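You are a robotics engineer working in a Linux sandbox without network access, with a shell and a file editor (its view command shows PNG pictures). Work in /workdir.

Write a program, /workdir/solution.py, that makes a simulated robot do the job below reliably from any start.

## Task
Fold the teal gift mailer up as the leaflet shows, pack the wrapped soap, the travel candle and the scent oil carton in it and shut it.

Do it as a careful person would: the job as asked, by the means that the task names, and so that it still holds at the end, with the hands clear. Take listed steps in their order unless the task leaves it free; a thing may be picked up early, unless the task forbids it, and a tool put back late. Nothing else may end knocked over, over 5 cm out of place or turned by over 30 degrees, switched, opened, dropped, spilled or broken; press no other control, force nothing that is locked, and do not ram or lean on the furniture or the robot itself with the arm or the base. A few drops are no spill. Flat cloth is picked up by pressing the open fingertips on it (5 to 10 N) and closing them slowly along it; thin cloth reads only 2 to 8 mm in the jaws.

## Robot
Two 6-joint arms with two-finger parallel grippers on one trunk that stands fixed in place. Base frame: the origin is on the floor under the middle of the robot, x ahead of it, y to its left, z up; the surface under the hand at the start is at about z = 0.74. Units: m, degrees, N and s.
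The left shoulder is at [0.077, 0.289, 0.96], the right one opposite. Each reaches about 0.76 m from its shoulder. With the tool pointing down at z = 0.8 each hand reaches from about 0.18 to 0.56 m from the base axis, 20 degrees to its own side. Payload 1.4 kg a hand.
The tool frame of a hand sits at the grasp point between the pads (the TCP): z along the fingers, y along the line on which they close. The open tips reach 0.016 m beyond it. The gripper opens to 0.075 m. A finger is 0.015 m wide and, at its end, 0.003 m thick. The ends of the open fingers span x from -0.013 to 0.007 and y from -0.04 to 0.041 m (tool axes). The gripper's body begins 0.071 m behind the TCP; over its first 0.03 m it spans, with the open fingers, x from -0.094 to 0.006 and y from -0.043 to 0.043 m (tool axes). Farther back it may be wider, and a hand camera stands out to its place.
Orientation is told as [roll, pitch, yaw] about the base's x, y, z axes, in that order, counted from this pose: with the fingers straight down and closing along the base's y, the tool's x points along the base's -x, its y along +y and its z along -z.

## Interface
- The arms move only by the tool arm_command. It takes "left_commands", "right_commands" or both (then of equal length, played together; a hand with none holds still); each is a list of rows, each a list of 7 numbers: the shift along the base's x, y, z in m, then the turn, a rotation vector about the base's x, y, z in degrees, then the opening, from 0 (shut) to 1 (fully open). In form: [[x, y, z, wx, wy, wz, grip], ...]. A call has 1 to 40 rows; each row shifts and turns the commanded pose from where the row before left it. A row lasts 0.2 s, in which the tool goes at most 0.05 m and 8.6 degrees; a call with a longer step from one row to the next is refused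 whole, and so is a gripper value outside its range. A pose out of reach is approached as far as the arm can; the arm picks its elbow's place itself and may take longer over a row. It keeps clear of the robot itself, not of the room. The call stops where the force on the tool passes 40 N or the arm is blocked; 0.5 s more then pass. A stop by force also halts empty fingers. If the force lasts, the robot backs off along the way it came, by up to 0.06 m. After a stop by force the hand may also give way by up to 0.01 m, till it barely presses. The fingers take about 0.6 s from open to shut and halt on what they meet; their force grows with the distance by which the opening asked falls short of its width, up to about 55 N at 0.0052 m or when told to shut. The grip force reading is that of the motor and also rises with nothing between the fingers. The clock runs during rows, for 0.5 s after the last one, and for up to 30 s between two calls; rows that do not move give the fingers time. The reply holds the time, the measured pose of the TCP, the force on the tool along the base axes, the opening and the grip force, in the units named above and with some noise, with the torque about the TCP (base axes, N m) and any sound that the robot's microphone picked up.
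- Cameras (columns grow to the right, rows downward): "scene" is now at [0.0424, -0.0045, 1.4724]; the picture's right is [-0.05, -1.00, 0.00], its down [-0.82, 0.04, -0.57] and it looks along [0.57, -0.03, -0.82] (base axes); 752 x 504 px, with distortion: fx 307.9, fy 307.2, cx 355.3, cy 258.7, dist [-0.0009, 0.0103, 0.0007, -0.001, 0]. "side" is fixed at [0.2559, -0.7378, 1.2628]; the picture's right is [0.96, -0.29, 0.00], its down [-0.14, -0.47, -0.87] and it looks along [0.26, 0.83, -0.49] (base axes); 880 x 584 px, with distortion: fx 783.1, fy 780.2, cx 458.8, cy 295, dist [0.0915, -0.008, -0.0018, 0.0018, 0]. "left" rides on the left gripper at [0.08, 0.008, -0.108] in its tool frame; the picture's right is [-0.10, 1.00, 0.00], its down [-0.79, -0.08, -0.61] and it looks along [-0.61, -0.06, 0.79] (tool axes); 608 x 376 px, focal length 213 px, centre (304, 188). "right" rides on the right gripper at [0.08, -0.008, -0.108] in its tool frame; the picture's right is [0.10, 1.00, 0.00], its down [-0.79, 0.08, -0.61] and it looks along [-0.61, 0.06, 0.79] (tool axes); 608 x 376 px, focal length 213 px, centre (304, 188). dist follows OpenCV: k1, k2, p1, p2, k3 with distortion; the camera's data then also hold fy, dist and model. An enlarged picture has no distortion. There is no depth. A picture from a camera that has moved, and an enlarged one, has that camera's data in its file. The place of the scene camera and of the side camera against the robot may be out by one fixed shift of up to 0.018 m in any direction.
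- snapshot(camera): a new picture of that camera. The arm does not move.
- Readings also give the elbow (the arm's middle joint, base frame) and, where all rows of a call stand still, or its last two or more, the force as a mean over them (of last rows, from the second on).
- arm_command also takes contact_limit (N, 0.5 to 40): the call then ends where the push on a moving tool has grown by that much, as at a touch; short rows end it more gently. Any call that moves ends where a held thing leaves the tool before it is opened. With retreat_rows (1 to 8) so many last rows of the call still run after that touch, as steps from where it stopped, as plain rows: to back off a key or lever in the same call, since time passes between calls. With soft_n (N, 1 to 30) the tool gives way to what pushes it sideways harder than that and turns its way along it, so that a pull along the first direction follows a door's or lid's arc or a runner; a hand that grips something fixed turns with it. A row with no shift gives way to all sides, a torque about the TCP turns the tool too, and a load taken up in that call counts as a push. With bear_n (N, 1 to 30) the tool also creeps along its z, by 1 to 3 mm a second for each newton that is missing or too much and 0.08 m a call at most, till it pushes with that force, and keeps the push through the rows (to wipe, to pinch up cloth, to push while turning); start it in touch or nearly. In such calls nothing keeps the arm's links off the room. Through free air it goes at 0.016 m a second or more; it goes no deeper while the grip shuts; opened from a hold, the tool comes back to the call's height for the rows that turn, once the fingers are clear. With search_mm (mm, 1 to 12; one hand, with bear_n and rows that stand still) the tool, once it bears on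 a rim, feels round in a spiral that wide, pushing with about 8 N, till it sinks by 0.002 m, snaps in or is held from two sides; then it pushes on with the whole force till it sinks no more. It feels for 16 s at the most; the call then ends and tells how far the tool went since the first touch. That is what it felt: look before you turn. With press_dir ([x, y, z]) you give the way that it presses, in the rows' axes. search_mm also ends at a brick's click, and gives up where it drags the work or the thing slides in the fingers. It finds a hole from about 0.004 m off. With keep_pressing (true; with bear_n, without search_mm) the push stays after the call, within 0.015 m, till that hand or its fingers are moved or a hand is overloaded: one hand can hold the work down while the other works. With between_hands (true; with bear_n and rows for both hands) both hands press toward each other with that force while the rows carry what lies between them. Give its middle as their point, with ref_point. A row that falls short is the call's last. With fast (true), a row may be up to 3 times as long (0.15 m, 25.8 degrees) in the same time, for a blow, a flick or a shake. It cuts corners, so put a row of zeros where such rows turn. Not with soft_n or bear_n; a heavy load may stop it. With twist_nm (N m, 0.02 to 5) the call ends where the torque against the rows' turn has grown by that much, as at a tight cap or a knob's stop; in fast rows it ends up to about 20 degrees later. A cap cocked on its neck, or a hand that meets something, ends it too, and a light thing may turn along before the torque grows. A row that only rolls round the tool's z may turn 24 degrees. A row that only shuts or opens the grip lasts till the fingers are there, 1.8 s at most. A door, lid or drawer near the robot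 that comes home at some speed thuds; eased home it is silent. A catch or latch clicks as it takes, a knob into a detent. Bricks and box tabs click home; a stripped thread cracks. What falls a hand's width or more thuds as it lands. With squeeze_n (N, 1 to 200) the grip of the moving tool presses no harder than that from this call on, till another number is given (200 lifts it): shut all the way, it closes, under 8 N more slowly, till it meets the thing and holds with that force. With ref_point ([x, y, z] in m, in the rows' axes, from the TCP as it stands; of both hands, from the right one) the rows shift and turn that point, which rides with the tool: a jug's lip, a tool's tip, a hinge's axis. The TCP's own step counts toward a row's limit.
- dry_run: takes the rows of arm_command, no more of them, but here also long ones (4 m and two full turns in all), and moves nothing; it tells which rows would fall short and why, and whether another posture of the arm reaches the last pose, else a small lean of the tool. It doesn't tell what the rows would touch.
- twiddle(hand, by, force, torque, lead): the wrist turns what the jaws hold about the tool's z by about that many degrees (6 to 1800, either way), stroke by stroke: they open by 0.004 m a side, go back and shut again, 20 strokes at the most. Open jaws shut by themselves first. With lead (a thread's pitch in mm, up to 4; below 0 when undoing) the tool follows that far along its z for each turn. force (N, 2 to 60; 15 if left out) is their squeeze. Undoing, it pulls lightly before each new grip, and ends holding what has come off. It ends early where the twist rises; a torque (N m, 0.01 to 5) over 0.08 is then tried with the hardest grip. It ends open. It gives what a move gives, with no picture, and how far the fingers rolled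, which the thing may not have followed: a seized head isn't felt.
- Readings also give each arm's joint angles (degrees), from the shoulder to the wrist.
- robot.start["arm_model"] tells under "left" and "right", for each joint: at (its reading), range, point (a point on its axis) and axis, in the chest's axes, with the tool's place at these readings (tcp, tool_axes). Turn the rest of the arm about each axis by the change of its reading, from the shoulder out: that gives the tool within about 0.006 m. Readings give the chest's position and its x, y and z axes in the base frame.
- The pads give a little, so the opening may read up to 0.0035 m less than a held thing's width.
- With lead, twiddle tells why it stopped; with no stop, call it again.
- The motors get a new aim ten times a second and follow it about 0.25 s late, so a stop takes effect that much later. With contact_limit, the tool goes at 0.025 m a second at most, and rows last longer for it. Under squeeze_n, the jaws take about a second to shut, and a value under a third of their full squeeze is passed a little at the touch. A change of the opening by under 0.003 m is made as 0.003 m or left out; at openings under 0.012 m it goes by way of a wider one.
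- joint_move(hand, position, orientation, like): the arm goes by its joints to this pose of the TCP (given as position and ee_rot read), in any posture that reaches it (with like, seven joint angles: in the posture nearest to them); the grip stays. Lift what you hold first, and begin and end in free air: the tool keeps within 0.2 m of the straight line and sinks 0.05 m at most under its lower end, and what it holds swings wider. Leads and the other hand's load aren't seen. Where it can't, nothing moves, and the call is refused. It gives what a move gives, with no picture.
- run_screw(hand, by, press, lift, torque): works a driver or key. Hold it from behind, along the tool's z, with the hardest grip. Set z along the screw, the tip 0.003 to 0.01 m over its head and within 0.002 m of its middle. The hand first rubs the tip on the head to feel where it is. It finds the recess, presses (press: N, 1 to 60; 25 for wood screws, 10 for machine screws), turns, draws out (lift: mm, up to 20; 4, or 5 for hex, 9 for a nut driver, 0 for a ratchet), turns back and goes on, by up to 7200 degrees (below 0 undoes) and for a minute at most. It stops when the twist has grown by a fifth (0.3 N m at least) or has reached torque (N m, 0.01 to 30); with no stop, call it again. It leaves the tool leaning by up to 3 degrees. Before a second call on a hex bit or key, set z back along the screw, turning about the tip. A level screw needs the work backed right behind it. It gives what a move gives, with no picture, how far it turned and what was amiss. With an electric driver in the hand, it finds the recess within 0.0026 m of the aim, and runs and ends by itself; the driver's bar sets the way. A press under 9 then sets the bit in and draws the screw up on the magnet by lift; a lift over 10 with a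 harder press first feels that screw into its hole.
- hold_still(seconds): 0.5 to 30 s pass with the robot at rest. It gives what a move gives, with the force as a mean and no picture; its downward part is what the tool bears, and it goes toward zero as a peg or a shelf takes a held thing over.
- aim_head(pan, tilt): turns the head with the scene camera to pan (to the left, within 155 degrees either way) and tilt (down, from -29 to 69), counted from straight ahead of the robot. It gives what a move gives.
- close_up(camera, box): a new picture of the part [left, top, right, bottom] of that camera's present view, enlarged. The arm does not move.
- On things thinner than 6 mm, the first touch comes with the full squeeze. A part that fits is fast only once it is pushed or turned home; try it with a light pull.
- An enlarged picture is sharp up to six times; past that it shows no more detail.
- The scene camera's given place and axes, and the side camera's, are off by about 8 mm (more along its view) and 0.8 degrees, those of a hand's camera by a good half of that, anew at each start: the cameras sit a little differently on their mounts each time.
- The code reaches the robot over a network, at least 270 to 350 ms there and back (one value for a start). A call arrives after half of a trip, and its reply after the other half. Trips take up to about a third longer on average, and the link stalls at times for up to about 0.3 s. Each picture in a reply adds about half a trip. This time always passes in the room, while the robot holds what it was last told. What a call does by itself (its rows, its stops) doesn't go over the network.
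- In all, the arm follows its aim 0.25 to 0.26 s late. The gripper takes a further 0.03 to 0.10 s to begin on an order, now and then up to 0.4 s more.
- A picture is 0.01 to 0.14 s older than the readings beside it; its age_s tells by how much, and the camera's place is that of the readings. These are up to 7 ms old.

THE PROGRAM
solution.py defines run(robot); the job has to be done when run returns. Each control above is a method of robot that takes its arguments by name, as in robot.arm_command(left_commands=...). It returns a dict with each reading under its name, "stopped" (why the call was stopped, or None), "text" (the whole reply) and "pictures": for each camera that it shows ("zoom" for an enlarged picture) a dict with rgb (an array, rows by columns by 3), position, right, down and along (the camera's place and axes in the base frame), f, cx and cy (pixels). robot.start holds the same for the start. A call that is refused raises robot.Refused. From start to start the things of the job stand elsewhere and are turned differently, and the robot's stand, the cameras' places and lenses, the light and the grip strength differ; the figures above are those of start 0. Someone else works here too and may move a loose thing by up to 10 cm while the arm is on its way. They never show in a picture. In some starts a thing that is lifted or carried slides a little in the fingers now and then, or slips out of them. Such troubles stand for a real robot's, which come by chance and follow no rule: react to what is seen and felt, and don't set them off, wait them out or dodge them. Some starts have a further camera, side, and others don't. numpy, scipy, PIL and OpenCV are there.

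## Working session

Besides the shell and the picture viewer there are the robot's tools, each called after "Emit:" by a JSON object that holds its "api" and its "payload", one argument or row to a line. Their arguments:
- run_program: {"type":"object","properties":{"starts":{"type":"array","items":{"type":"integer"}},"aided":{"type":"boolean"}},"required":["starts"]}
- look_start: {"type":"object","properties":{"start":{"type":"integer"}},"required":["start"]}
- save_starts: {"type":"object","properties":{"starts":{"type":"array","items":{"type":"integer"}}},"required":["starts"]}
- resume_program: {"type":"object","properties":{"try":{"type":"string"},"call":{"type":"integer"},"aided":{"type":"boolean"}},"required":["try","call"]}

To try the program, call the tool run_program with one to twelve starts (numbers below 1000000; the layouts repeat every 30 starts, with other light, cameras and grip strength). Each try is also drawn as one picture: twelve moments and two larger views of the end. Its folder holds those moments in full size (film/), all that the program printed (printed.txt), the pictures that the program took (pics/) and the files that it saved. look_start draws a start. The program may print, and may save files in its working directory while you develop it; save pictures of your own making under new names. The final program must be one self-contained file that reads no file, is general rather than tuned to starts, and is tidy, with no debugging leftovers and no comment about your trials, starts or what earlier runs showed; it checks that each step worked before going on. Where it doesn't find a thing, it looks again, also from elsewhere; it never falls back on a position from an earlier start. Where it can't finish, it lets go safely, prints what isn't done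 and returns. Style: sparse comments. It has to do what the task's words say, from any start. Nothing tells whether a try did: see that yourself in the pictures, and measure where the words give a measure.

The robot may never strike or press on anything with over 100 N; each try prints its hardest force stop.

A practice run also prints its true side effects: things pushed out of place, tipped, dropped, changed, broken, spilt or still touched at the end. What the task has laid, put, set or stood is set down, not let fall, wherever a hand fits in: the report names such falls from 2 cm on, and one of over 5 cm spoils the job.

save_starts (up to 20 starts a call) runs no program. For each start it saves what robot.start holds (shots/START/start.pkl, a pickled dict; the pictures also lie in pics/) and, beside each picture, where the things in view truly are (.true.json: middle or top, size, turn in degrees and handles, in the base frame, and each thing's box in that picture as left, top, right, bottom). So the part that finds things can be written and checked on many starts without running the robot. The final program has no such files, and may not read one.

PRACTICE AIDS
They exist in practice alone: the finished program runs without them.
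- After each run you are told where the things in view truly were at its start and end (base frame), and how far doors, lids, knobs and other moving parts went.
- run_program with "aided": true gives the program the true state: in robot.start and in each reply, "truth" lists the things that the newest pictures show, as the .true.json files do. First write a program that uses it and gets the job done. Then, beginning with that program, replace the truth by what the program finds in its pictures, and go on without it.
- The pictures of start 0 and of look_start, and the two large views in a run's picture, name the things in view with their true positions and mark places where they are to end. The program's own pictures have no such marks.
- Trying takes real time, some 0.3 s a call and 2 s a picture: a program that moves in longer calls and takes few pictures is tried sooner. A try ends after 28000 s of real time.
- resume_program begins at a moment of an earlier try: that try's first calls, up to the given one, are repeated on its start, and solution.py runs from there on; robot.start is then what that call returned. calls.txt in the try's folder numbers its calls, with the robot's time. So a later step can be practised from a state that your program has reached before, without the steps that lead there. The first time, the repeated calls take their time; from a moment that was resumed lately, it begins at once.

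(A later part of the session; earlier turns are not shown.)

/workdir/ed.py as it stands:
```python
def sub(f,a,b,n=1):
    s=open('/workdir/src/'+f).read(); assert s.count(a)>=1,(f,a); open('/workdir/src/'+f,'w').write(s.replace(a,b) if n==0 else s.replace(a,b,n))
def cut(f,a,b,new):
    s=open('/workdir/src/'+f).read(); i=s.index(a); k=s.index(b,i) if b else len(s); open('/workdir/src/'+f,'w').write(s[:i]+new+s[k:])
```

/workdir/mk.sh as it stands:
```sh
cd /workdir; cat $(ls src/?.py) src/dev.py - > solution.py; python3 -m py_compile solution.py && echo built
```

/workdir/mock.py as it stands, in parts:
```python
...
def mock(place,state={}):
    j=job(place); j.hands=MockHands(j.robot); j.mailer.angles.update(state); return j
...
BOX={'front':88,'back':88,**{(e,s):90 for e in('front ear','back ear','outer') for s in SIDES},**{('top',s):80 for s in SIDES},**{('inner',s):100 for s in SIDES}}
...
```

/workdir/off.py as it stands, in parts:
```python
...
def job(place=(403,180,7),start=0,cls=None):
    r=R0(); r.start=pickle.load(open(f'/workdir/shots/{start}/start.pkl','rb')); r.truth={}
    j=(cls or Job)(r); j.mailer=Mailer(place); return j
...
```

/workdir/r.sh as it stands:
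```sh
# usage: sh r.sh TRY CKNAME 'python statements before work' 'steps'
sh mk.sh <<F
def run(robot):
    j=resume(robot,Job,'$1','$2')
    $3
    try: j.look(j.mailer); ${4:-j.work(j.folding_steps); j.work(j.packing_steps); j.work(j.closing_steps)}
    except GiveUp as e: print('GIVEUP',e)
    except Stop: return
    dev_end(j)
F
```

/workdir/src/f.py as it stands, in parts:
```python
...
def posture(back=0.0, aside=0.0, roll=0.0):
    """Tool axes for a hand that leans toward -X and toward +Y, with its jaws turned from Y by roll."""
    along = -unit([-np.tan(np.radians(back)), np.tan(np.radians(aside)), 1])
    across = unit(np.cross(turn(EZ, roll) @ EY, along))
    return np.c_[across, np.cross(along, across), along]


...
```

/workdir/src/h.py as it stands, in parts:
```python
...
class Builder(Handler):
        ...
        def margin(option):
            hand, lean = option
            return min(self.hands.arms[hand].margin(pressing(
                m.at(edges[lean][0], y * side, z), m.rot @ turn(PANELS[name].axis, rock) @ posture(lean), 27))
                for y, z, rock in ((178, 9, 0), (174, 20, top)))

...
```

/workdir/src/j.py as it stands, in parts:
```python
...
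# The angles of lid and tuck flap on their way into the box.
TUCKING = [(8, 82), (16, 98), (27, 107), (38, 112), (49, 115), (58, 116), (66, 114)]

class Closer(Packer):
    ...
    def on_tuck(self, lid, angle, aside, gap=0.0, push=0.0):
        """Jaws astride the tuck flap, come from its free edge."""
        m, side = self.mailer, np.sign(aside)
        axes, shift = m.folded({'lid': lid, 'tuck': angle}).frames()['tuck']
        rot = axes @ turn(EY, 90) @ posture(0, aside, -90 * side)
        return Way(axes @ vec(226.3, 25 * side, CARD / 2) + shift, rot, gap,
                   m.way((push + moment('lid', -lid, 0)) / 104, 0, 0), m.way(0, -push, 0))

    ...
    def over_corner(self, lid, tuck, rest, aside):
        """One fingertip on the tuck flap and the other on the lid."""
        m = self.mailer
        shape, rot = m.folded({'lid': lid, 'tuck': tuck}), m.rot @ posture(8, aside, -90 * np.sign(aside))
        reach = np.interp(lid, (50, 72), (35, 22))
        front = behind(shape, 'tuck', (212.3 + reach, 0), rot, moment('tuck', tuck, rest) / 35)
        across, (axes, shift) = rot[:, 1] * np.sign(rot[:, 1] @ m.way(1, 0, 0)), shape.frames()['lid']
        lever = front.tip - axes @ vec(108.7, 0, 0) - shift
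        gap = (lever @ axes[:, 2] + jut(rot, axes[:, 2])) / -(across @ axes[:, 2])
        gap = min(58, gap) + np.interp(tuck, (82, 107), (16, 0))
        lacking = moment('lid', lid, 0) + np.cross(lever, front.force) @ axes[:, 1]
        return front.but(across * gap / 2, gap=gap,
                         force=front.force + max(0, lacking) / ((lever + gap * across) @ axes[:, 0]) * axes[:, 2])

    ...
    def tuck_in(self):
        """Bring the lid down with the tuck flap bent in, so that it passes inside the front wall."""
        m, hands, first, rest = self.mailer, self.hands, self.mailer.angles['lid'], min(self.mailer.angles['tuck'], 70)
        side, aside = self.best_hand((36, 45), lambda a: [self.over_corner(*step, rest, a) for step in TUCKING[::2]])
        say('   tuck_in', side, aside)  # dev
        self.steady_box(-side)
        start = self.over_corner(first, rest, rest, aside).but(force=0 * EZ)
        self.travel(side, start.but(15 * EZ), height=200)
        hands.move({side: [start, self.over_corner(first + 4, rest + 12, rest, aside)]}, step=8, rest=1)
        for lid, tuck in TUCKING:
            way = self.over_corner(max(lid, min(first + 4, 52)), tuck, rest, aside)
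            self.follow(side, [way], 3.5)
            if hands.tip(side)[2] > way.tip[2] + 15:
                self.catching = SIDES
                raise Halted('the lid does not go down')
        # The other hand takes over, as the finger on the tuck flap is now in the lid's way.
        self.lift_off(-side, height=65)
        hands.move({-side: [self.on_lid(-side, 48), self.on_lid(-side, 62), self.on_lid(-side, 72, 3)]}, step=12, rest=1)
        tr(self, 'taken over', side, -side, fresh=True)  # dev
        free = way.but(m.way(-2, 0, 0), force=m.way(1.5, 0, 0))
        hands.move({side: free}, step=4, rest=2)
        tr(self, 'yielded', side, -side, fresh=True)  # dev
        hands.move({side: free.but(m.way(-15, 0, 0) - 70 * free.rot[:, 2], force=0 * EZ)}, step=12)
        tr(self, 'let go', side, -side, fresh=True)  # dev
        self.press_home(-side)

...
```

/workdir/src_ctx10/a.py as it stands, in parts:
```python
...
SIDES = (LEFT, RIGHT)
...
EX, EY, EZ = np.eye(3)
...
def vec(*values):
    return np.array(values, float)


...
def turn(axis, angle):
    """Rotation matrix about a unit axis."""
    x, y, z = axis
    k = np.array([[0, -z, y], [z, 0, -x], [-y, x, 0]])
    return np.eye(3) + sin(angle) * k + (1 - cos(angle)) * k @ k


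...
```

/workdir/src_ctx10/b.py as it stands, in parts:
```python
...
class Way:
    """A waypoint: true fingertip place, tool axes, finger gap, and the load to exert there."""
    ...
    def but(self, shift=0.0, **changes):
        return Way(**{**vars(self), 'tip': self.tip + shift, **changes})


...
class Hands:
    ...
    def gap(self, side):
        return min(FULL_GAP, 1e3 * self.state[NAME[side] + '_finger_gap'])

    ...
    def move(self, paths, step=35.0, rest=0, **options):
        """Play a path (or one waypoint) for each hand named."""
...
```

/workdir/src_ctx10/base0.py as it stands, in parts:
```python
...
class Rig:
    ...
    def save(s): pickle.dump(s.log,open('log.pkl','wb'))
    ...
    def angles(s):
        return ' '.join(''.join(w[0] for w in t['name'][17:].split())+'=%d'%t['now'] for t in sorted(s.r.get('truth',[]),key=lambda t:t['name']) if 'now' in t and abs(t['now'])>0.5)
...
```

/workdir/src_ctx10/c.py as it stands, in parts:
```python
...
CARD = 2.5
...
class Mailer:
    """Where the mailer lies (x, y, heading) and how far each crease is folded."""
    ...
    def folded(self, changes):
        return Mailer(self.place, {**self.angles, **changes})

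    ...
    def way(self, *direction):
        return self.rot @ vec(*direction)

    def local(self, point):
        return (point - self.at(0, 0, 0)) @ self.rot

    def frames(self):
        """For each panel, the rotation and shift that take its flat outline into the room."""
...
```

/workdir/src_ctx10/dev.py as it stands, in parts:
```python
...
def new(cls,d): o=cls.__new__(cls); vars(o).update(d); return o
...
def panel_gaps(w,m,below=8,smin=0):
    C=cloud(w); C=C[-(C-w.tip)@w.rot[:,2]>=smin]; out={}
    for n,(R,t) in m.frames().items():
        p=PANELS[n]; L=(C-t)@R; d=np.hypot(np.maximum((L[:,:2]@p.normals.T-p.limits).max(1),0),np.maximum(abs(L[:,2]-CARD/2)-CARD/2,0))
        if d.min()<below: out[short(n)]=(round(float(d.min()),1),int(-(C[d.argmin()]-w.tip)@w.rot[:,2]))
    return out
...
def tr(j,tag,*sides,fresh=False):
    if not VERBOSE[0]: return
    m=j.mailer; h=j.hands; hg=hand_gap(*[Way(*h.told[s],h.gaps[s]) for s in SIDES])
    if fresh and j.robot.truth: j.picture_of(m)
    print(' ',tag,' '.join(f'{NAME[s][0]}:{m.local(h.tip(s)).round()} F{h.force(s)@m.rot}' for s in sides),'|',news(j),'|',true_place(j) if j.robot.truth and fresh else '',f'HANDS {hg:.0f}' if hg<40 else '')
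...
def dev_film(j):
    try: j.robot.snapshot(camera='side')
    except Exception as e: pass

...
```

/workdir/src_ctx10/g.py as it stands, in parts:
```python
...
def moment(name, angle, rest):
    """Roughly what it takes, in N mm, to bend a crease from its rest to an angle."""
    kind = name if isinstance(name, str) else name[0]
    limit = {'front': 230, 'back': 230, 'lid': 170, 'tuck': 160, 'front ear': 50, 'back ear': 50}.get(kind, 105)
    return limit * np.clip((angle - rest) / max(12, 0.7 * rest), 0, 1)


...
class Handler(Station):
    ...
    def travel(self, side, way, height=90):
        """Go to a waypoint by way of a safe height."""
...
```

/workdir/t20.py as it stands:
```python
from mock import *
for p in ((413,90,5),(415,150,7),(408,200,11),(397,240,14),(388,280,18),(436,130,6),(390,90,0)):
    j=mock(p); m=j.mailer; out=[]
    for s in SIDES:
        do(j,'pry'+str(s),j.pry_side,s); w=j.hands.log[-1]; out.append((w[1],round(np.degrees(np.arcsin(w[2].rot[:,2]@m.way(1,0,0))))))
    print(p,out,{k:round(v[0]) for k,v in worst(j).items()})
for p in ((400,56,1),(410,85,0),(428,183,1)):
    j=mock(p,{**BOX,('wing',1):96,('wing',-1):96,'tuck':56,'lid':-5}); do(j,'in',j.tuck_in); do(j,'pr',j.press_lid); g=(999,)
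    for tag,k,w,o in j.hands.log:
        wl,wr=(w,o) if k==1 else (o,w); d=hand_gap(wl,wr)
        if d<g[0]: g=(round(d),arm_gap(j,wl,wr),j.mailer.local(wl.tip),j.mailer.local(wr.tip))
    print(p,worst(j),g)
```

```bash
cd /workdir && cut -c1-150 runs/067_start6/printed.txt | sed -n 3,14p; ls runs/067_start6/pics | head -30
```

```text
   tuck_in 1 36
  landed 1.2 r:[-11. -89.  62.] F[ 0.3  0.6 -1.3] | front=90 back=89 lid=-6 tuck=54 Lfrea=90 Lbaea=90 Lou=90 Lto=86 Lin=94 Lwi=91 Rfrea=90 Rbaea=90 Ro
  bearing r:[-10. -86.  63.] F[ -0.7  -1.1 -15.5] |  |  
    gap 53 extra [ 0.5 -0.4  1.6] lag [ 4.3 -3.7 14.6] l:[ 32.   6. 153.] F[-0.6  0.5  0.8] | lid=-2 tuck=51 | [428. 183.   1.] 
    gap 53 extra [ 0.7 -0.6  2.8] lag [ 1.9 -1.6 11. ] l:[ 35.   3. 157.] F[-0.5  0.3  1.6] | back=90 lid=-3 | [428. 183.   1.] 
    gap 53 extra [ 0.6 -0.5  3.5] lag [-1.2  0.9  5.9] l:[ 38.   1. 162.] F[-0.4  0.2  1.7] |  | [428. 183.   1.] 
    gap 45 extra [-0.8 -0.5  1.3] lag [-7.5 -4.5 11.5] l:[ 27.   6. 138.] F[-1.2  0.7  0.4] | lid=3 | [428. 183.   1.] 
    gap 45 extra [-1.3 -0.9  2.6] lag [-4.3 -3.9 12.3] l:[ 23.   5. 137.] F[-1.8  0.3  1.9] | lid=5 | [428. 183.   1.] 
    gap 45 extra [-1.5 -1.1  3.5] lag [-1.7 -2.1 10.8] l:[ 21.   4. 139.] F[-1.7 -0.   2.5] | lid=6 | [428. 183.   1.] 
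    gap 41 extra [-2.2 -0.3  0.3] lag [-19.7  -2.8   2.4] l:[ 23.   4. 129.] F[-1.8  0.8 -0.3] | lid=8 | [428. 183.   1.] 
    gap 41 extra [-3.5 -0.6  0.6] lag [-16.2  -2.5   3.1] l:[ 20.   4. 128.] F[-3.5  0.4 -0.2] | lid=10 tuck=48 | [428. 183.   1.] 
    gap 41 extra [-3.5 -0.9  1. ] lag [-14.1  -2.7   3.2] l:[ 18.   4. 128.] F[-4.5 -0.1 -0.2] | lid=11 tuck=45 | [428. 183.   1.] 
484_zoom.json
484_zoom.png
485_zoom.json
485_zoom.png
487_zoom.json
487_zoom.png
491_zoom.json
491_zoom.png
494_zoom.json
494_zoom.png
496_zoom.json
496_zoom.png
498_zoom.json
498_zoom.png
500_zoom.json
500_zoom.png
502_zoom.json
502_zoom.png
504_zoom.json
504_zoom.png
506_zoom.json
506_zoom.png
508_zoom.json
508_zoom.png
510_zoom.json
510_zoom.png
512_zoom.json
512_zoom.png
515_zoom.json
515_zoom.png
```

```bash
cd /workdir && cat > tst.py <<'E'
def test(j):
    m,h=j.mailer,j.hands; first,rest=m.angles['lid'],m.angles['tuck']; side,aside=1,36
    start=j.over_corner(first,rest,rest,aside).but(force=0*EZ)
    def show(tag,w):
        tr(j,f'{tag} want {m.local(w.tip)} gap {w.gap:.0f}/{h.gap(side):.0f}',side,fresh=True); j.robot.snapshot(camera='left'); dev_film(j)
    j.travel(side,start.but(15*EZ),height=200); show('above',start.but(15*EZ))
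    h.move({side:start},step=8,rest=1); show('start',start)
    w=j.over_corner(first+4,rest+12,rest,aside); h.move({side:w},step=8,rest=1); show('second',w)
    w=j.over_corner(8,82,rest,aside); h.move({side:w},step=8,rest=1); show('third',w)
E
sh r.sh 063_start6 tuck_in1 "exec(open('/workdir/tst.py').read(),globals())" "test(j)"
```

```text
built
```

Emit:
{"api": "resume_program", "payload": {
  "try": "063_start6",
  "call": 428,
  "aided": true
}}

```text
start 6: the program ran to its end; ended at 1024 s after 18 calls; force stops 0; side effects: gift mailer lid is still touched; gift mailer flap is still touched; picture: runs/068_start6/film.png
truly, at the start (base frame, m): teal gift mailer middle [0.383, 0.332, 0.741], turned -63.0 degrees; wrapped soap middle [0.345, -0.182, 0.759], turned -21.0 degrees; teal gift mailer inside top [0.387, 0.334, 0.743], turned -63.0 degrees; travel candle middle [0.384, -0.101, 0.761], turned -24.0 degrees; scent oil carton middle [0.412, -0.02, 0.761], turned -29.0 degrees; teal gift mailer front wall middle [0.311, 0.295, 0.741], turned to 0.0 degrees (shut 90.0, open 0.0); teal gift mailer right front ear middle [0.363, 0.194, 0.741], turned to -0.0 degrees (shut 90.0, open 0.0); teal gift mailer right outer wall middle [0.438, 0.224, 0.741], turned to -0.0 degrees (shut 90.0, open 0.0); teal gift mailer right wall top middle [0.452, 0.197, 0.741], turned to 0.0 degrees (shut 90.0, open 0.0); teal gift mailer back wall middle [0.456, 0.369, 0.741], turned to -0.0 degrees (shut 90.0, open 0.0); teal gift mailer left front ear middle [0.261, 0.397, 0.741], turned to -0.0 degrees (shut 90.0, open 0.0); teal gift mailer right back ear middle [0.506, 0.267, 0.741], turned to 0.0 degrees (shut 90.0, open 0.0); teal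 gift mailer right inner wall middle [0.466, 0.17, 0.741], turned to 0.0 degrees (shut 90.0, open 0.0); teal gift mailer left outer wall middle [0.329, 0.44, 0.741], turned to -0.0 degrees (shut 90.0, open 0.0); teal gift mailer left wall top middle [0.315, 0.467, 0.741], turned to 0.0 degrees (shut 90.0, open 0.0); teal gift mailer left back ear middle [0.404, 0.469, 0.741], turned to 0.0 degrees (shut 90.0, open 0.0)
truly, at the end (base frame, m): teal gift mailer middle [0.436, 0.178, 0.741], turned -90.0 degrees; wrapped soap middle [0.432, 0.136, 0.753], turned 2.0 degrees; teal gift mailer inside top [0.44, 0.178, 0.743], turned -90.0 degrees; travel candle middle [0.448, 0.192, 0.755], turned -56.0 degrees; scent oil carton middle [0.431, 0.233, 0.755], turned 2.0 degrees; teal gift mailer tuck flap middle [0.479, 0.178, 0.916], turned to 53.5 degrees (shut 90.0, open 0.0); teal gift mailer lid middle [0.493, 0.178, 0.849], turned to -3.7 degrees (shut 90.0, open 0.0); teal gift mailer left lid wing middle [0.473, 0.26, 0.851], turned to 90.9 degrees (shut 90.0, open 0.0); teal gift mailer right lid wing middle [0.474, 0.099, 0.851], turned to 97.1 degrees (shut 90.0, open 0.0); teal gift mailer left wall top middle [0.435, 0.268, 0.797], turned to 85.6 degrees (shut 90.0, open 0.0); teal gift mailer back wall middle [0.49, 0.178, 0.769], turned to 89.8 degrees (shut 90.0, open 0.0); teal gift mailer left inner wall middle [0.435, 0.265, 0.77], turned to 93.7 degrees (shut 90.0, open 0.0); teal gift mailer right wall top middle [0.436, 0.088, 0.797], turned to 83.7 degrees (shut 90.0, open 0.0); teal gift mailer left outer wall middle [0.435, 0.272, 0.769], turned to 89.5 degrees (shut 90.0, open 0.0); teal gift mailer front wall middle [0.381, 0.178, 0.769],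 turned to 89.7 degrees (shut 90.0, open 0.0); teal gift mailer left front ear middle [0.405, 0.268, 0.768], turned to 89.5 degrees (shut 90.0, open 0.0)
truly, parts that move: teal gift mailer front wall turns from 90 (shut) to 0 (open) degrees: 0 at the start, 0 to 89.7 on the way, 89.7 at the end; teal gift mailer right front ear turns from 90 (shut) to 0 (open) degrees: -0 at the start, -0 to -0 on the way, -0 at the end; teal gift mailer right outer wall turns from 90 (shut) to 0 (open) degrees: -0 at the start, -0 to -0 on the way, -0 at the end; teal gift mailer right wall top turns from 90 (shut) to 0 (open) degrees: 0 at the start, 0 to 83.7 on the way, 83.7 at the end; teal gift mailer back wall turns from 90 (shut) to 0 (open) degrees: -0 at the start, -0 to 89.8 on the way, 89.8 at the end; teal gift mailer left front ear turns from 90 (shut) to 0 (open) degrees: -0 at the start, -0 to 89.5 on the way, 89.5 at the end; teal gift mailer right back ear turns from 90 (shut) to 0 (open) degrees: 0 at the start, 0 to 89.5 on the way, 89.5 at the end; teal gift mailer right inner wall turns from 90 (shut) to 0 (open) degrees: 0 at the start, 0 to 0 on the way, 0 at the end
  look 429 [418.6 200.7   1.5] 0.74/259 front=88 back=88 lid=-4 tuck=53 Lfrea=90 Lbaea=90 Lou=90 Lto=80 Lin=100 Lwi=90 Rfrea=90 Rbaea=90 Rou=90 Rto=80 Rin=100 Rwi=96 | off [-9.4 17.7  0.5] Lto 80!=86 Lin 100!=94
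   confirm 125.4
  above want [ 67.2   1.5 203.1] gap 45/45 l:[ 64.   2. 203.] F[ 0.4 -0.3  0.1] | front=90 back=89 lid=-8 tuck=55 Lfrea=90 Lbaea=90 Lou=90 Lto=86 Lin=94 Lwi=91 Rfrea=90 Rbaea=90 Rou=90 Rto=84 Rin=96 Rwi=97 | [436. 178.   0.] 
  start want [ 67.2   1.5 188.1] gap 45/45 l:[ 65.   1. 190.] F[ 0.8 -0.5 -0.5] | tuck=54 | [436. 178.   0.] 
  second want [ 55.5   1.6 181.9] gap 49/49 l:[ 48.   2. 172.] F[-0.1  0.4  1.1] | lid=-6 | [436. 178.   0.] 
  third want [ 36.7   1.8 167.6] gap 53/53 l:[ 43.   2. 166.] F[-1.2  0.4 -2. ] | lid=-4 | [436. 178.   0.] 
== end call 446 t=1022
END front=90 back=90 lid=-4 tuck=54 Lfrea=90 Lbaea=90 Lou=90 Lto=86 Lin=94 Lwi=91 Rfrea=90 Rbaea=90 Rou=90 Rto=84 Rin=96 Rwi=97
```

```bash
cd /workdir && ls runs/068_start6/pics | grep png | tr '\n' ' '; cat mont.py | head -20
```

```text
484_zoom.png 485_zoom.png 487_zoom.png 488_zoom.png 489_left.png 490_side.png 492_zoom.png 493_left.png 494_side.png 496_zoom.png 497_left.png 498_side.png 500_zoom.png 501_left.png 502_side.png import sys,glob
from PIL import Image,ImageDraw
import numpy as np
def mont(files,out,cols=2,w=None,gamma=1.0):
    ims=[Image.open(f).convert('RGB') for f in files]
    w=w or ims[0].width; h=int(ims[0].height*w/ims[0].width)
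    W=Image.new('RGB',(w*cols,h*((len(ims)+cols-1)//cols)))
    for i,(m,f) in enumerate(zip(ims,files)):
        m.thumbnail((w,h),Image.LANCZOS) if m.width>w else None
        if m.width<w*0.95 and m.height<h*0.95:
            k=min(w/m.width,h/m.height); m=m.resize((int(m.width*k),int(m.height*k)),Image.LANCZOS)
        m=Image.fromarray((255*(np.array(m)/255)**gamma).astype('uint8'))
        ImageDraw.Draw(m).text((3,3),f.split('/')[-1][:-4],fill='yellow')
        W.paste(m,((i%cols)*w,(i//cols)*h))
    W.save(out)
if __name__=='__main__':
    run=sorted(glob.glob(f'runs/{sys.argv[1]}*'))[-1]
    fs=[]
    for p in sys.argv[4:]: fs+=sorted(glob.glob(f'{run}/pics/{p}*.png'))
    mont(fs,'pics/m.png',int(sys.argv[2]),int(sys.argv[3]),0.7)
```

```bash
cd /workdir && python3 - <<'E'
from PIL import Image
import numpy as np
d='runs/068_start6/pics/'
fs=['490_side','494_side','498_side','502_side']
print(Image.open(d+fs[0]+'.png').size)
W=Image.new('RGB',(1400,700))
for i,(f,g) in enumerate(zip(fs,['489_left','493_left','497_left','501_left'])):
    im=Image.open(d+f+'.png').convert('RGB'); w,h=im.size
    W.paste(im.crop((w//2-170,h//2-260,w//2+170,h//2+80)).resize((350,350),Image.LANCZOS),(350*i,0))
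    im=Image.open(d+g+'.png').convert('RGB'); w,h=im.size
    W.paste(im.crop((w//2-130,h//2-100,w//2+130,h//2+160)).resize((350,350),Image.LANCZOS),(350*i,350))
Image.fromarray((255*(np.array(W)/255)**0.6).astype('uint8')).save('pics/m.png')
E
```

```text
(880, 584)
```

View /workdir/pics/m.png

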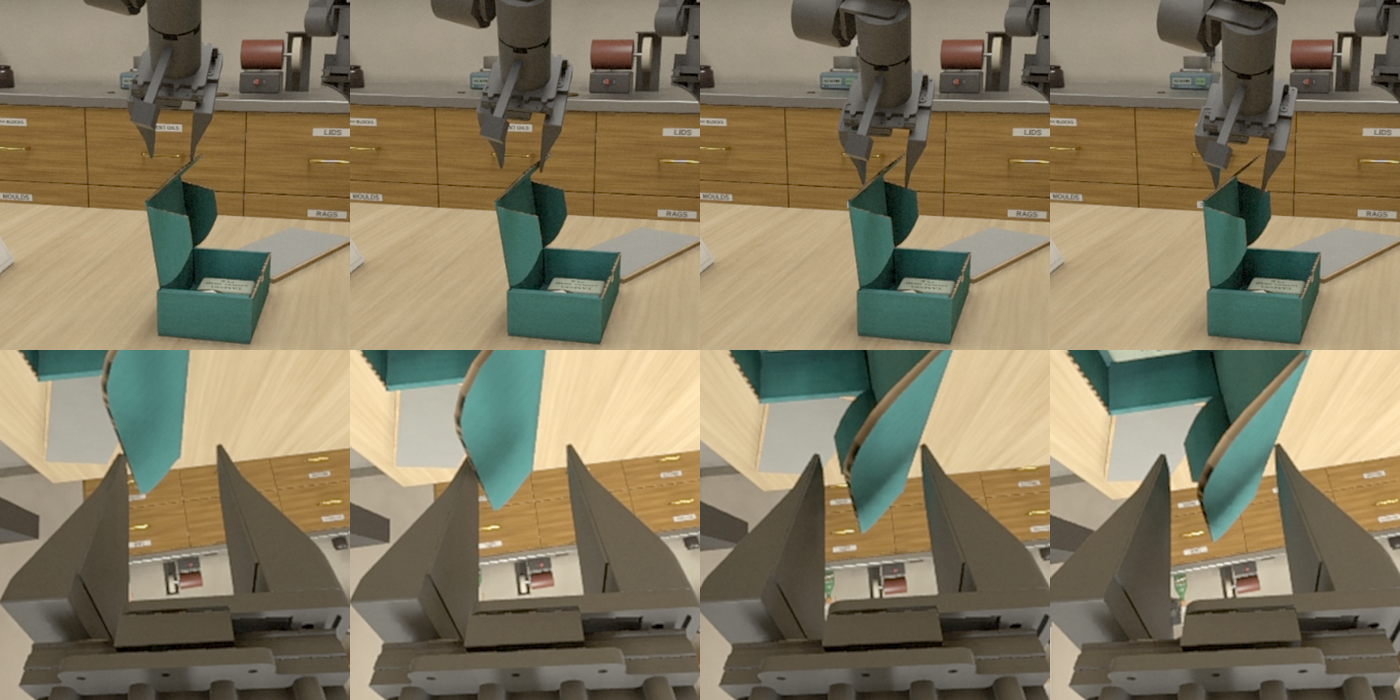

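```bash
cd /workdir && python3 - <<'E'
from ed import *
sub('j.py',"reach = np.interp(lid, (50, 72), (35, 22))","reach = min(np.interp(tuck, (60, 107), (25, 35)), np.interp(lid, (50, 72), (35, 22)))")
sub('j.py',"self.travel(side, start.but(15 * EZ), height=200)","self.travel(side, start.but(m.way(12, 0, 18)), height=225)")
sub('j.py',"TUCKING = [(8, 82), (16, 98),","TUCKING = [(5, 82), (14, 98),")
E
python3 t20.py | tail -3; sh r.sh 063_start6 tuck_in1 "VERBOSE[0]=3; STOP[0]='fold_wing-1'" "j.work(j.closing_steps)"
```

```text
(400, 56, 1) {'in': (np.float64(10.362595200404336), 1, [-143, 387, 225]), 'pr': (np.float64(20.572167344962764), 1, [-143, 407, 180])} (31, '88(3.9,3.0)/55/31', array([-12.4,   1.9,  78.4]), array([-17.9, -60. ,  87.7]))
(410, 85, 0) {'in': (np.float64(10.362595200404336), 1, [-160, 355, 225]), 'pr': (np.float64(20.572167344962764), 1, [-160, 375, 180])} (31, '88(3.9,3.0)/55/31', array([-12.4,   1.9,  78.4]), array([-17.9, -60. ,  87.7]))
(428, 183, 1) {'in': (np.float64(10.362595200404336), 1, [-173, 260, 225]), 'pr': (np.float64(20.572167344962764), 1, [-173, 280, 180])} (31, '90(4.9,4.9)/55/31', array([-12.4,   1.9,  78.4]), array([-17.9, -60. ,  87.7]))
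built
```

Emit:
{"api": "resume_program", "payload": {
  "try": "063_start6",
  "call": 428,
  "aided": true
}}

```text
start 6: the program ran to its end; ended at 1471 s after 334 calls; force stops 0; side effects: none; picture: runs/069_start6/film.png
truly, at the start (base frame, m): teal gift mailer middle [0.383, 0.332, 0.741], turned -63.0 degrees; wrapped soap middle [0.345, -0.182, 0.759], turned -21.0 degrees; teal gift mailer inside top [0.387, 0.334, 0.743], turned -63.0 degrees; travel candle middle [0.384, -0.101, 0.761], turned -24.0 degrees; scent oil carton middle [0.412, -0.02, 0.761], turned -29.0 degrees; teal gift mailer front wall middle [0.311, 0.295, 0.741], turned to 0.0 degrees (shut 90.0, open 0.0); teal gift mailer right front ear middle [0.363, 0.194, 0.741], turned to -0.0 degrees (shut 90.0, open 0.0); teal gift mailer right outer wall middle [0.438, 0.224, 0.741], turned to -0.0 degrees (shut 90.0, open 0.0); teal gift mailer right wall top middle [0.452, 0.197, 0.741], turned to 0.0 degrees (shut 90.0, open 0.0); teal gift mailer back wall middle [0.456, 0.369, 0.741], turned to -0.0 degrees (shut 90.0, open 0.0); teal gift mailer left front ear middle [0.261, 0.397, 0.741], turned to -0.0 degrees (shut 90.0, open 0.0); teal gift mailer right back ear middle [0.506, 0.267, 0.741], turned to 0.0 degrees (shut 90.0, open 0.0); teal gift mailer right inner wall middle [0.466, 0.17, 0.741], turned to 0.0 degrees (shut 90.0, open 0.0); teal gift mailer left outer wall middle [0.329, 0.44, 0.741], turned to -0.0 degrees (shut 90.0, open 0.0); teal gift mailer left wall top middle [0.315, 0.467, 0.741], turned to 0.0 degrees (shut 90.0, open 0.0); teal gift mailer left back ear middle [0.404, 0.469, 0.741], turned to 0.0 degrees (shut 90.0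, open 0.0)
truly, at the end (base frame, m): teal gift mailer middle [0.511, 0.158, 0.741], turned -103.0 degrees; wrapped soap middle [0.49, 0.12, 0.753], turned -12.0 degrees; teal gift mailer inside top [0.514, 0.157, 0.743], turned -103.0 degrees; travel candle middle [0.514, 0.172, 0.755], turned -67.0 degrees; scent oil carton middle [0.508, 0.216, 0.755], turned -8.0 degrees; teal gift mailer tuck flap middle [0.456, 0.171, 0.853], turned to 43.5 degrees (shut 90.0, open 0.0); teal gift mailer left lid wing middle [0.527, 0.238, 0.811], turned to 90.7 degrees (shut 90.0, open 0.0); teal gift mailer left wall top middle [0.531, 0.246, 0.797], turned to 85.9 degrees (shut 90.0, open 0.0); teal gift mailer left outer wall middle [0.532, 0.249, 0.769], turned to 89.5 degrees (shut 90.0, open 0.0); teal gift mailer left inner wall middle [0.53, 0.242, 0.77], turned to 93.4 degrees (shut 90.0, open 0.0); teal gift mailer front wall middle [0.458, 0.17, 0.769], turned to 90.9 degrees (shut 90.0, open 0.0); teal gift mailer lid middle [0.52, 0.156, 0.827], turned to 53.6 degrees (shut 90.0, open 0.0); gift goods board middle [0.381, -0.102, 0.744], turned -24.0 degrees; teal gift mailer right lid wing middle [0.49, 0.081, 0.811], turned to 96.9 degrees (shut 90.0, open 0.0); teal gift mailer right front ear middle [0.461, 0.077, 0.767], turned to 89.5 degrees (shut 90.0, open 0.0)
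truly, parts that move: teal gift mailer front wall turns from 90 (shut) to 0 (open) degrees: 0 at the start, 0 to 91.4 on the way, 90.9 at the end; teal gift mailer right front ear turns from 90 (shut) to 0 (open) degrees: -0 at the start, -0 to 89.6 on the way, 89.5 at the end; teal gift mailer right outer wall turns from 90 (shut) to 0 (open) degrees: -0 at the start, -0 to 90 on the way, 89.5 at the end; teal gift mailer right wall top turns from 90 (shut) to 0 (open) degrees: 0 at the start, 0 to 85.4 on the way, 84.7 at the end; teal gift mailer back wall turns from 90 (shut) to 0 (open) degrees: -0 at the start, -0 to 91.4 on the way, 91.2 at the end; teal gift mailer left front ear turns from 90 (shut) to 0 (open) degrees: -0 at the start, -0 to 89.5 on the way, 89.5 at the end; teal gift mailer right back ear turns from 90 (shut) to 0 (open) degrees: 0 at the start, 0 to 89.6 on the way, 89.5 at the end; teal gift mailer right inner wall turns from 90 (shut) to 0 (open) degrees: 0 at the start, 0 to 95.5 on the way, 94.5 at the end
0.9 1.  2.2] lag [ 2.3 -1.2  3.5] r:[-15.  -1.  91.] F[ 3.3  0.4 -1.2] | lid=76 | [492. 163. -15.] 
    gap 55 extra [0.9 1.4 2.2] lag [ 8.6 12.5 20.1] r:[-18. -14.  73.] F[ 2.4 -0.3 -2. ] | lid=84 | [492. 163. -15.] 
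    gap 55 extra [1.6 1.4 3.2] lag [5.9 0.3 8.6] r:[-16.  -2.  85.] F[ 3.2  0.  -0.1] | lid=79 | [492. 163. -15.] 
    gap 55 extra [1.6 0.1 2. ] lag [ -0.1 -11.5 -10.6] r:[-10.  10. 104.] F[ 3.6 -0.5 -0.9] | back=89 lid=69 | [492. 163. -15.] 
    gap 54 extra [1.2 1.5 2.6] lag [11.4 13.3 23.6] r:[-20. -15.  69.] F[ 2.4 -0.5 -1.7] | lid=86 | [492. 163. -15.] 
    gap 54 extra [2.1 1.2 3.2] lag [ 7.4 -2.   5.8] r:[-16.   0.  87.] F[ 3.7  0.2 -0.4] | lid=78 | [492. 163. -15.] 
    gap 54 extra [2.4 0.1 2.4] lag [  3.3 -10.5  -7.2] r:[-12.   9. 100.] F[ 4.3 -0.5 -0.8] | lid=72 | [492. 163. -15.] 
    gap 55 extra [1.2 1.2 1.9] lag [10.7 10.8 16.9] r:[-20. -13.  69.] F[ 2.5  0.  -3.2] | lid=86 tuck=50 | [492. 163. -15.] 
    gap 55 extra [2.2 1.7 3.2] lag [ 9.   5.1 11.9] r:[-18.  -7.  74.] F[ 3.5  0.7 -1.4] | lid=84 | [492. 163. -14.] 
    gap 55 extra [2.8 1.  3.1] lag [ 5.9 -7.  -1.1] r:[-15.   5.  87.] F[ 4.2 -0.4 -0.4] | lid=79 | [492. 163. -14.] 
    gap 58 extra [0.7 0.5 1. ] lag [6.2 4.9 8.6] r:[-18.  -7.  69.] F[ 2.8  0.  -4.4] | lid=87 tuck=48 | [492. 163. -14.] 
    gap 58 extra [1.3 1.2 1.9] lag [5.8 5.9 9. ] r:[-18.  -8.  69.] F[ 3.5  0.8 -3.6] |  | [492. 163. -14.] 
    gap 58 extra [2.  1.9 2.9] lag [5.9 6.1 9.1] r:[-18.  -8.  69.] F[ 4.2  1.6 -2.6] |  | [492. 163. -14.] 
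  taken over r:[ 1. -8. 73.] F[ 2.   0.5 -1.8] l:[-29.  59.  75.] F[-0.2  0.8  0.2] | back=90 lid=86 | [510. 158. -13.] 
  yielded r:[-1. -4. 79.] F[ 0.  -0.5  0.4] l:[-29.  59.  75.] F[-0.1  0.8  0.2] | lid=82 | [510. 158. -13.] 
  let go r:[-35. -53. 123.] F[-0.5 -1.1  1.2] l:[-29.  59.  75.] F[-0.   0.8  0.2] |  | [510. 158. -13.] 
  pressed 5.9 l:[-31.  57.  66.] F[  0.7  -0.3 -16. ] | lid=87 tuck=32 | [510. 158. -13.] 
  look 754 [500.8 175.3 -12.8] 0.37/96 lid=90 tuck=88 | off [-10.2  17.3   0.2] lid 90!=54 tuck 88!=44 Lto 80!=86 Lin 100!=93
  look 756 [500.9 175.4 -12.9] 0.45/135 lid=59 tuck=41 | off [-10.1  17.4   0.1] lid 59!=54 Lto 80!=86 Lin 100!=93
  look 758 [500.7 175.4 -13. ] 0.42/126  | off [-10.3  17.4   0. ] lid 59!=54 tuck 40!=44 Lto 80!=86 Lin 100!=93
  lid 56.2 46.0
GIVEUP the lid does not shut
== end call 762 t=1471
END front=91 back=91 lid=54 tuck=44 Lfrea=90 Lbaea=90 Lou=90 Lto=86 Lin=93 Lwi=91 Rfrea=90 Rbaea=90 Rou=90 Rto=85 Rin=94 Rwi=97
```

```bash
cd /workdir && cut -c1-150 runs/069_start6/printed.txt | sed -n 3,18p
```

```text
   tuck_in 1 36
  landed 1.2 r:[-11. -89.  62.] F[ 0.6  0.7 -1.5] | front=90 back=89 lid=-6 tuck=54 Lfrea=90 Lbaea=90 Lou=90 Lto=86 Lin=94 Lwi=91 Rfrea=90 Rbaea=90 Ro
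  bearing r:[-10. -86.  63.] F[ -0.6  -1.2 -15.6] |  |  
    gap 48 extra [ 0.3  0.2 -0.1] lag [ 2.6  1.4 -0.9] l:[ 43.   0. 170.] F[ 0.5 -0.1 -3.9] | back=91 lid=14 tuck=67 | [428. 183.   1.] 
    gap 43 extra [ 0.9  0.1 -0.4] lag [ 8.1  1.1 -3.2] l:[ 15.   0. 156.] F[ 2.4 -0.7 -6.5] | lid=28 tuck=73 | [428. 183.   1.] 
    gap 43 extra [ 1.8  0.  -0.6] lag [ 8.3 -0.7 -2.6] l:[ 15.   2. 155.] F[ 3.4 -0.8 -7. ] |  | [428. 183.   1.] 
    gap 43 extra [ 2.8  0.  -0.9] lag [ 9.1 -0.1 -2.1] l:[ 14.   2. 154.] F[ 4.2 -0.7 -6.9] |  | [428. 183.   1.] 
    gap 41 extra [2.4 0.  1. ] lag [21.9  0.   9.4] l:[-18.   1. 122.] F[ 3.5  0.5 -2.9] | lid=53 tuck=72 | [428. 183.   1.] 
    gap 41 extra [ 3.5 -0.1  1.6] lag [17.3 -1.1  5. ] l:[-14.   2. 126.] F[ 5.9 -0.3 -3.5] | lid=52 | [428. 183.   1.] 
    gap 41 extra [ 3.5 -0.2  1.6] lag [12.4 -0.9 -0.2] l:[ -9.   2. 132.] F[ 7.1 -1.1 -4.5] | lid=50 | [428. 183.   1.] 
    gap 44 extra [ 1.4 -0.1  0.9] lag [12.6 -0.7  8.3] l:[-17.   2. 106.] F[ 2.6  0.4 -1.6] | lid=64 tuck=66 | [435. 181.  -3.] 
    gap 44 extra [ 2.8 -0.2  1.9] lag [12.7 -1.3  8.9] l:[-17.   3. 105.] F[ 3.9  0.3 -0.6] |  | [435. 181.  -3.] 
    gap 44 extra [ 3.5 -0.4  2.5] lag [10.1 -1.6  5.5] l:[-15.   3. 109.] F[ 5.5 -0.3 -1. ] |  | [436. 181.  -3.] 
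    gap 51 extra [ 1.3 -0.1  0.9] lag [11.5 -1.2  8.2] l:[-20.   3.  88.] F[ 2.9  0.2 -1.9] | lid=74 tuck=64 | [436. 181.  -3.] 
    gap 51 extra [ 2.6 -0.3  2. ] lag [12.4 -1.9 10. ] l:[-21.   4.  87.] F[ 3.7  0.4 -0.1] | lid=75 | [436. 181.  -3.] 
    gap 51 extra [ 2.6 -0.6  2.6] lag [-0.3 -2.6  5.5] l:[-8.  4. 91.] F[ 4.  -0.2  0.4] | lid=74 | [446. 177.  -9.] 
```

```bash
cd /workdir; cat > t21.py <<'E'
from mock import *
PLS=((400,56,1),(410,85,0),(428,183,1),(420,130,2))
def pose(m,lid,angle,aside,flip,reach=24,y=55,push=0):
    side=np.sign(aside); axes,shift=m.folded({'lid':lid,'tuck':angle}).frames()['tuck']
    rot=axes@turn(EY,90)@posture(0,0,0)
    rot=axes@turn(EZ,aside)@turn(EY,90)@posture(0,0,-90*side*flip)
    return Way(axes@vec(212.3+reach,y*side,CARD/2)+shift,rot,2.5,m.way((push+moment('lid',-lid,0))/104,0,0),m.way(0,-push,0))
j=mock(PLS[0],BOX); m=j.mailer
a=pose(m,-10,50,40,1); b=j.on_tuck(-10,50,40); print(a.rot.round(2),b.rot.round(2))
for side in SIDES:
  for flip in (1,-1):
    for aside in (45,60,75,90):
        row=[]
        for lid,t in ((0,0),(-14,55),(-28,112),(-28,150),(-40,150),(-50,155)):
            mg=[]
            for p in PLS[:3]:
                j.mailer=m=Mailer(p).folded(BOX); w=pose(m,lid,t,aside*side,flip,push=160*(t>0)); mg.append(round(j.hands.arms[side].margin(w)))
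            row.append(mg)
        print(side,flip,aside,*row,panel_gaps(w,m.folded({'lid':lid,'tuck':t}),3,8))
E
python3 t21.py; python3 -c "
from off import *
j=job(); print(j.hands.arms[1].range, j.hands.arms[-1].range)"
```

```text
[[ 0.4  0.8  0.5]
 [ 0.8  0.  -0.6]
 [-0.5  0.6 -0.6]] [[ 0.4  0.8  0.5]
 [ 0.8  0.  -0.6]
 [-0.5  0.6 -0.6]]
1 1 45 [29, 22, 5] [41, 35, 19] [-3, -2, 0] [-36, -35, -32] [-29, -27, -23] [-25, -23, -19] {'tuck': (0.0, 8), 'Lbaea': (0.0, 97), 'Lou': (0.0, 81), 'Lto': (0.1, 81), 'Lin': (0.0, 81)}
1 1 60 [27, 26, -1] [36, 30, 4] [-2, 0, 10] [-27, -25, -19] [-18, -17, -13] [-16, -14, -10] {'lid': (2.9, 8), 'tuck': (0.0, 9), 'Lbaea': (1.0, 81), 'Lou': (0.0, 81), 'Lto': (0.0, 81), 'Lin': (0.0, 81), 'Lwi': (0.0, 49)}
1 1 75 [11, 11, -7] [17, 12, -9] [1, 6, -2] [-22, -19, -12] [-8, -7, -5] [-7, -5, -3] {'lid': (0.5, 27), 'tuck': (0.0, 12), 'Lwi': (0.0, 29)}
1 1 90 [-3, -4, -16] [1, -5, -19] [1, -3, -16] [-8, -5, -11] [-8, -5, -11] [0, -3, -15] {'lid': (0.0, 11), 'tuck': (0.0, 9), 'Lwi': (0.0, 26)}
1 -1 45 [19, 26, 8] [20, 26, 34] [1, 4, 13] [-28, -27, -25] [-20, -18, -15] [-16, -14, -11] {'front': (0.0, 140), 'lid': (1.9, 17), 'tuck': (0.0, 8), 'Lfrea': (1.4, 139), 'Lto': (1.4, 120), 'Lin': (0.0, 139), 'Lwi': (0.0, 30)}
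1 -1 60 [21, 26, 1] [22, 26, 19] [8, 12, 14] [-17, -17, -16] [-11, -10, -8] [-8, -7, -5] {'lid': (0.0, 14), 'tuck': (0.0, 9), 'Lwi': (0.0, 20)}
1 -1 75 [11, 12, -6] [14, 11, 7] [15, 11, -1] [-7, -7, -13] [-3, -3, -5] [-1, -1, -3] {'lid': (0.0, 9), 'tuck': (0.0, 8), 'Lwi': (0.0, 29)}
1 -1 90 [-4, -3, -14] [-1, -5, -13] [1, -5, -13] [1, -5, -12] [1, -5, -12] [1, -5, -12] {'lid': (0.0, 9), 'tuck': (0.0, 9), 'Lwi': (0.0, 26)}
-1 1 45 [36, 35, -3] [51, 53, 57] [3, 7, 21] [-34, -32, -19] [-25, -22, -4] [-20, -15, 1] {'tuck': (0.0, 9), 'Rbaea': (0.0, 98), 'Rou': (0.0, 81), 'Rto': (0.1, 81), 'Rin': (0.0, 81)}
-1 1 60 [31, 34, 28] [48, 52, 58] [2, 5, 18] [-24, -22, -10] [-16, -14, -1] [-13, -11, 3] {'lid': (2.9, 9), 'tuck': (0.0, 9), 'Rbaea': (1.0, 81), 'Rou': (0.0, 81), 'Rto': (0.0, 81), 'Rin': (0.0, 81), 'Rwi': (0.0, 49)}
-1 1 75 [19, 22, 29] [31, 35, 44] [4, 7, 19] [-32, -36, -73] [-7, -5, 6] [-5, -3, 10] {'lid': (0.5, 27), 'tuck': (0.0, 11), 'Rwi': (0.0, 29)}
-1 1 90 [11, 16, 25] [14, 16, 27] [6, 8, 20] [-18, -21, -69] [-22, -31, -78] [-27, -42, -92] {'lid': (0.0, 11), 'tuck': (0.0, 9), 'Rwi': (0.0, 27)}
-1 -1 45 [1, -3, -11] [7, 4, -2] [6, 9, 21] [-26, -24, -13] [-17, -15, -2] [-13, -10, 3] {'front': (0.0, 140), 'lid': (1.9, 18), 'tuck': (0.0, 8), 'Rfrea': (1.4, 140), 'Rto': (1.4, 120), 'Rin': (0.0, 140), 'Rwi': (0.0, 29)}
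-1 -1 60 [-2, -7, -15] [7, 3, -2] [10, 13, 22] [-15, -13, -2] [-8, -6, 7] [-5, -2, 11] {'lid': (0.0, 14), 'tuck': (0.0, 8), 'Rwi': (0.0, 20)}
-1 -1 75 [-8, -12, -20] [0, -2, -6] [16, 18, 21] [-4, -2, 13] [1, 5, 20] [5, 9, 24] {'lid': (0.0, 9), 'tuck': (0.0, 8), 'Rwi': (0.0, 29)}
-1 -1 90 [-16, -20, -27] [-7, -9, -13] [13, 17, 19] [13, 17, 25] [13, 16, 24] [12, 16, 14] {'lid': (0.0, 9), 'tuck': (0.0, 9), 'Rwi': (0.0, 26)}
[[-148.  173.]
 [ -88.  118.]
 [   2.  175.]
 [ -88.   88.]
 [   2.  178.]
 [-118.  118.]] [[-148.  173.]
 [ -88.  118.]
 [   2.  175.]
 [ -88.   88.]
 [   2.  178.]
 [-118.  118.]]
```

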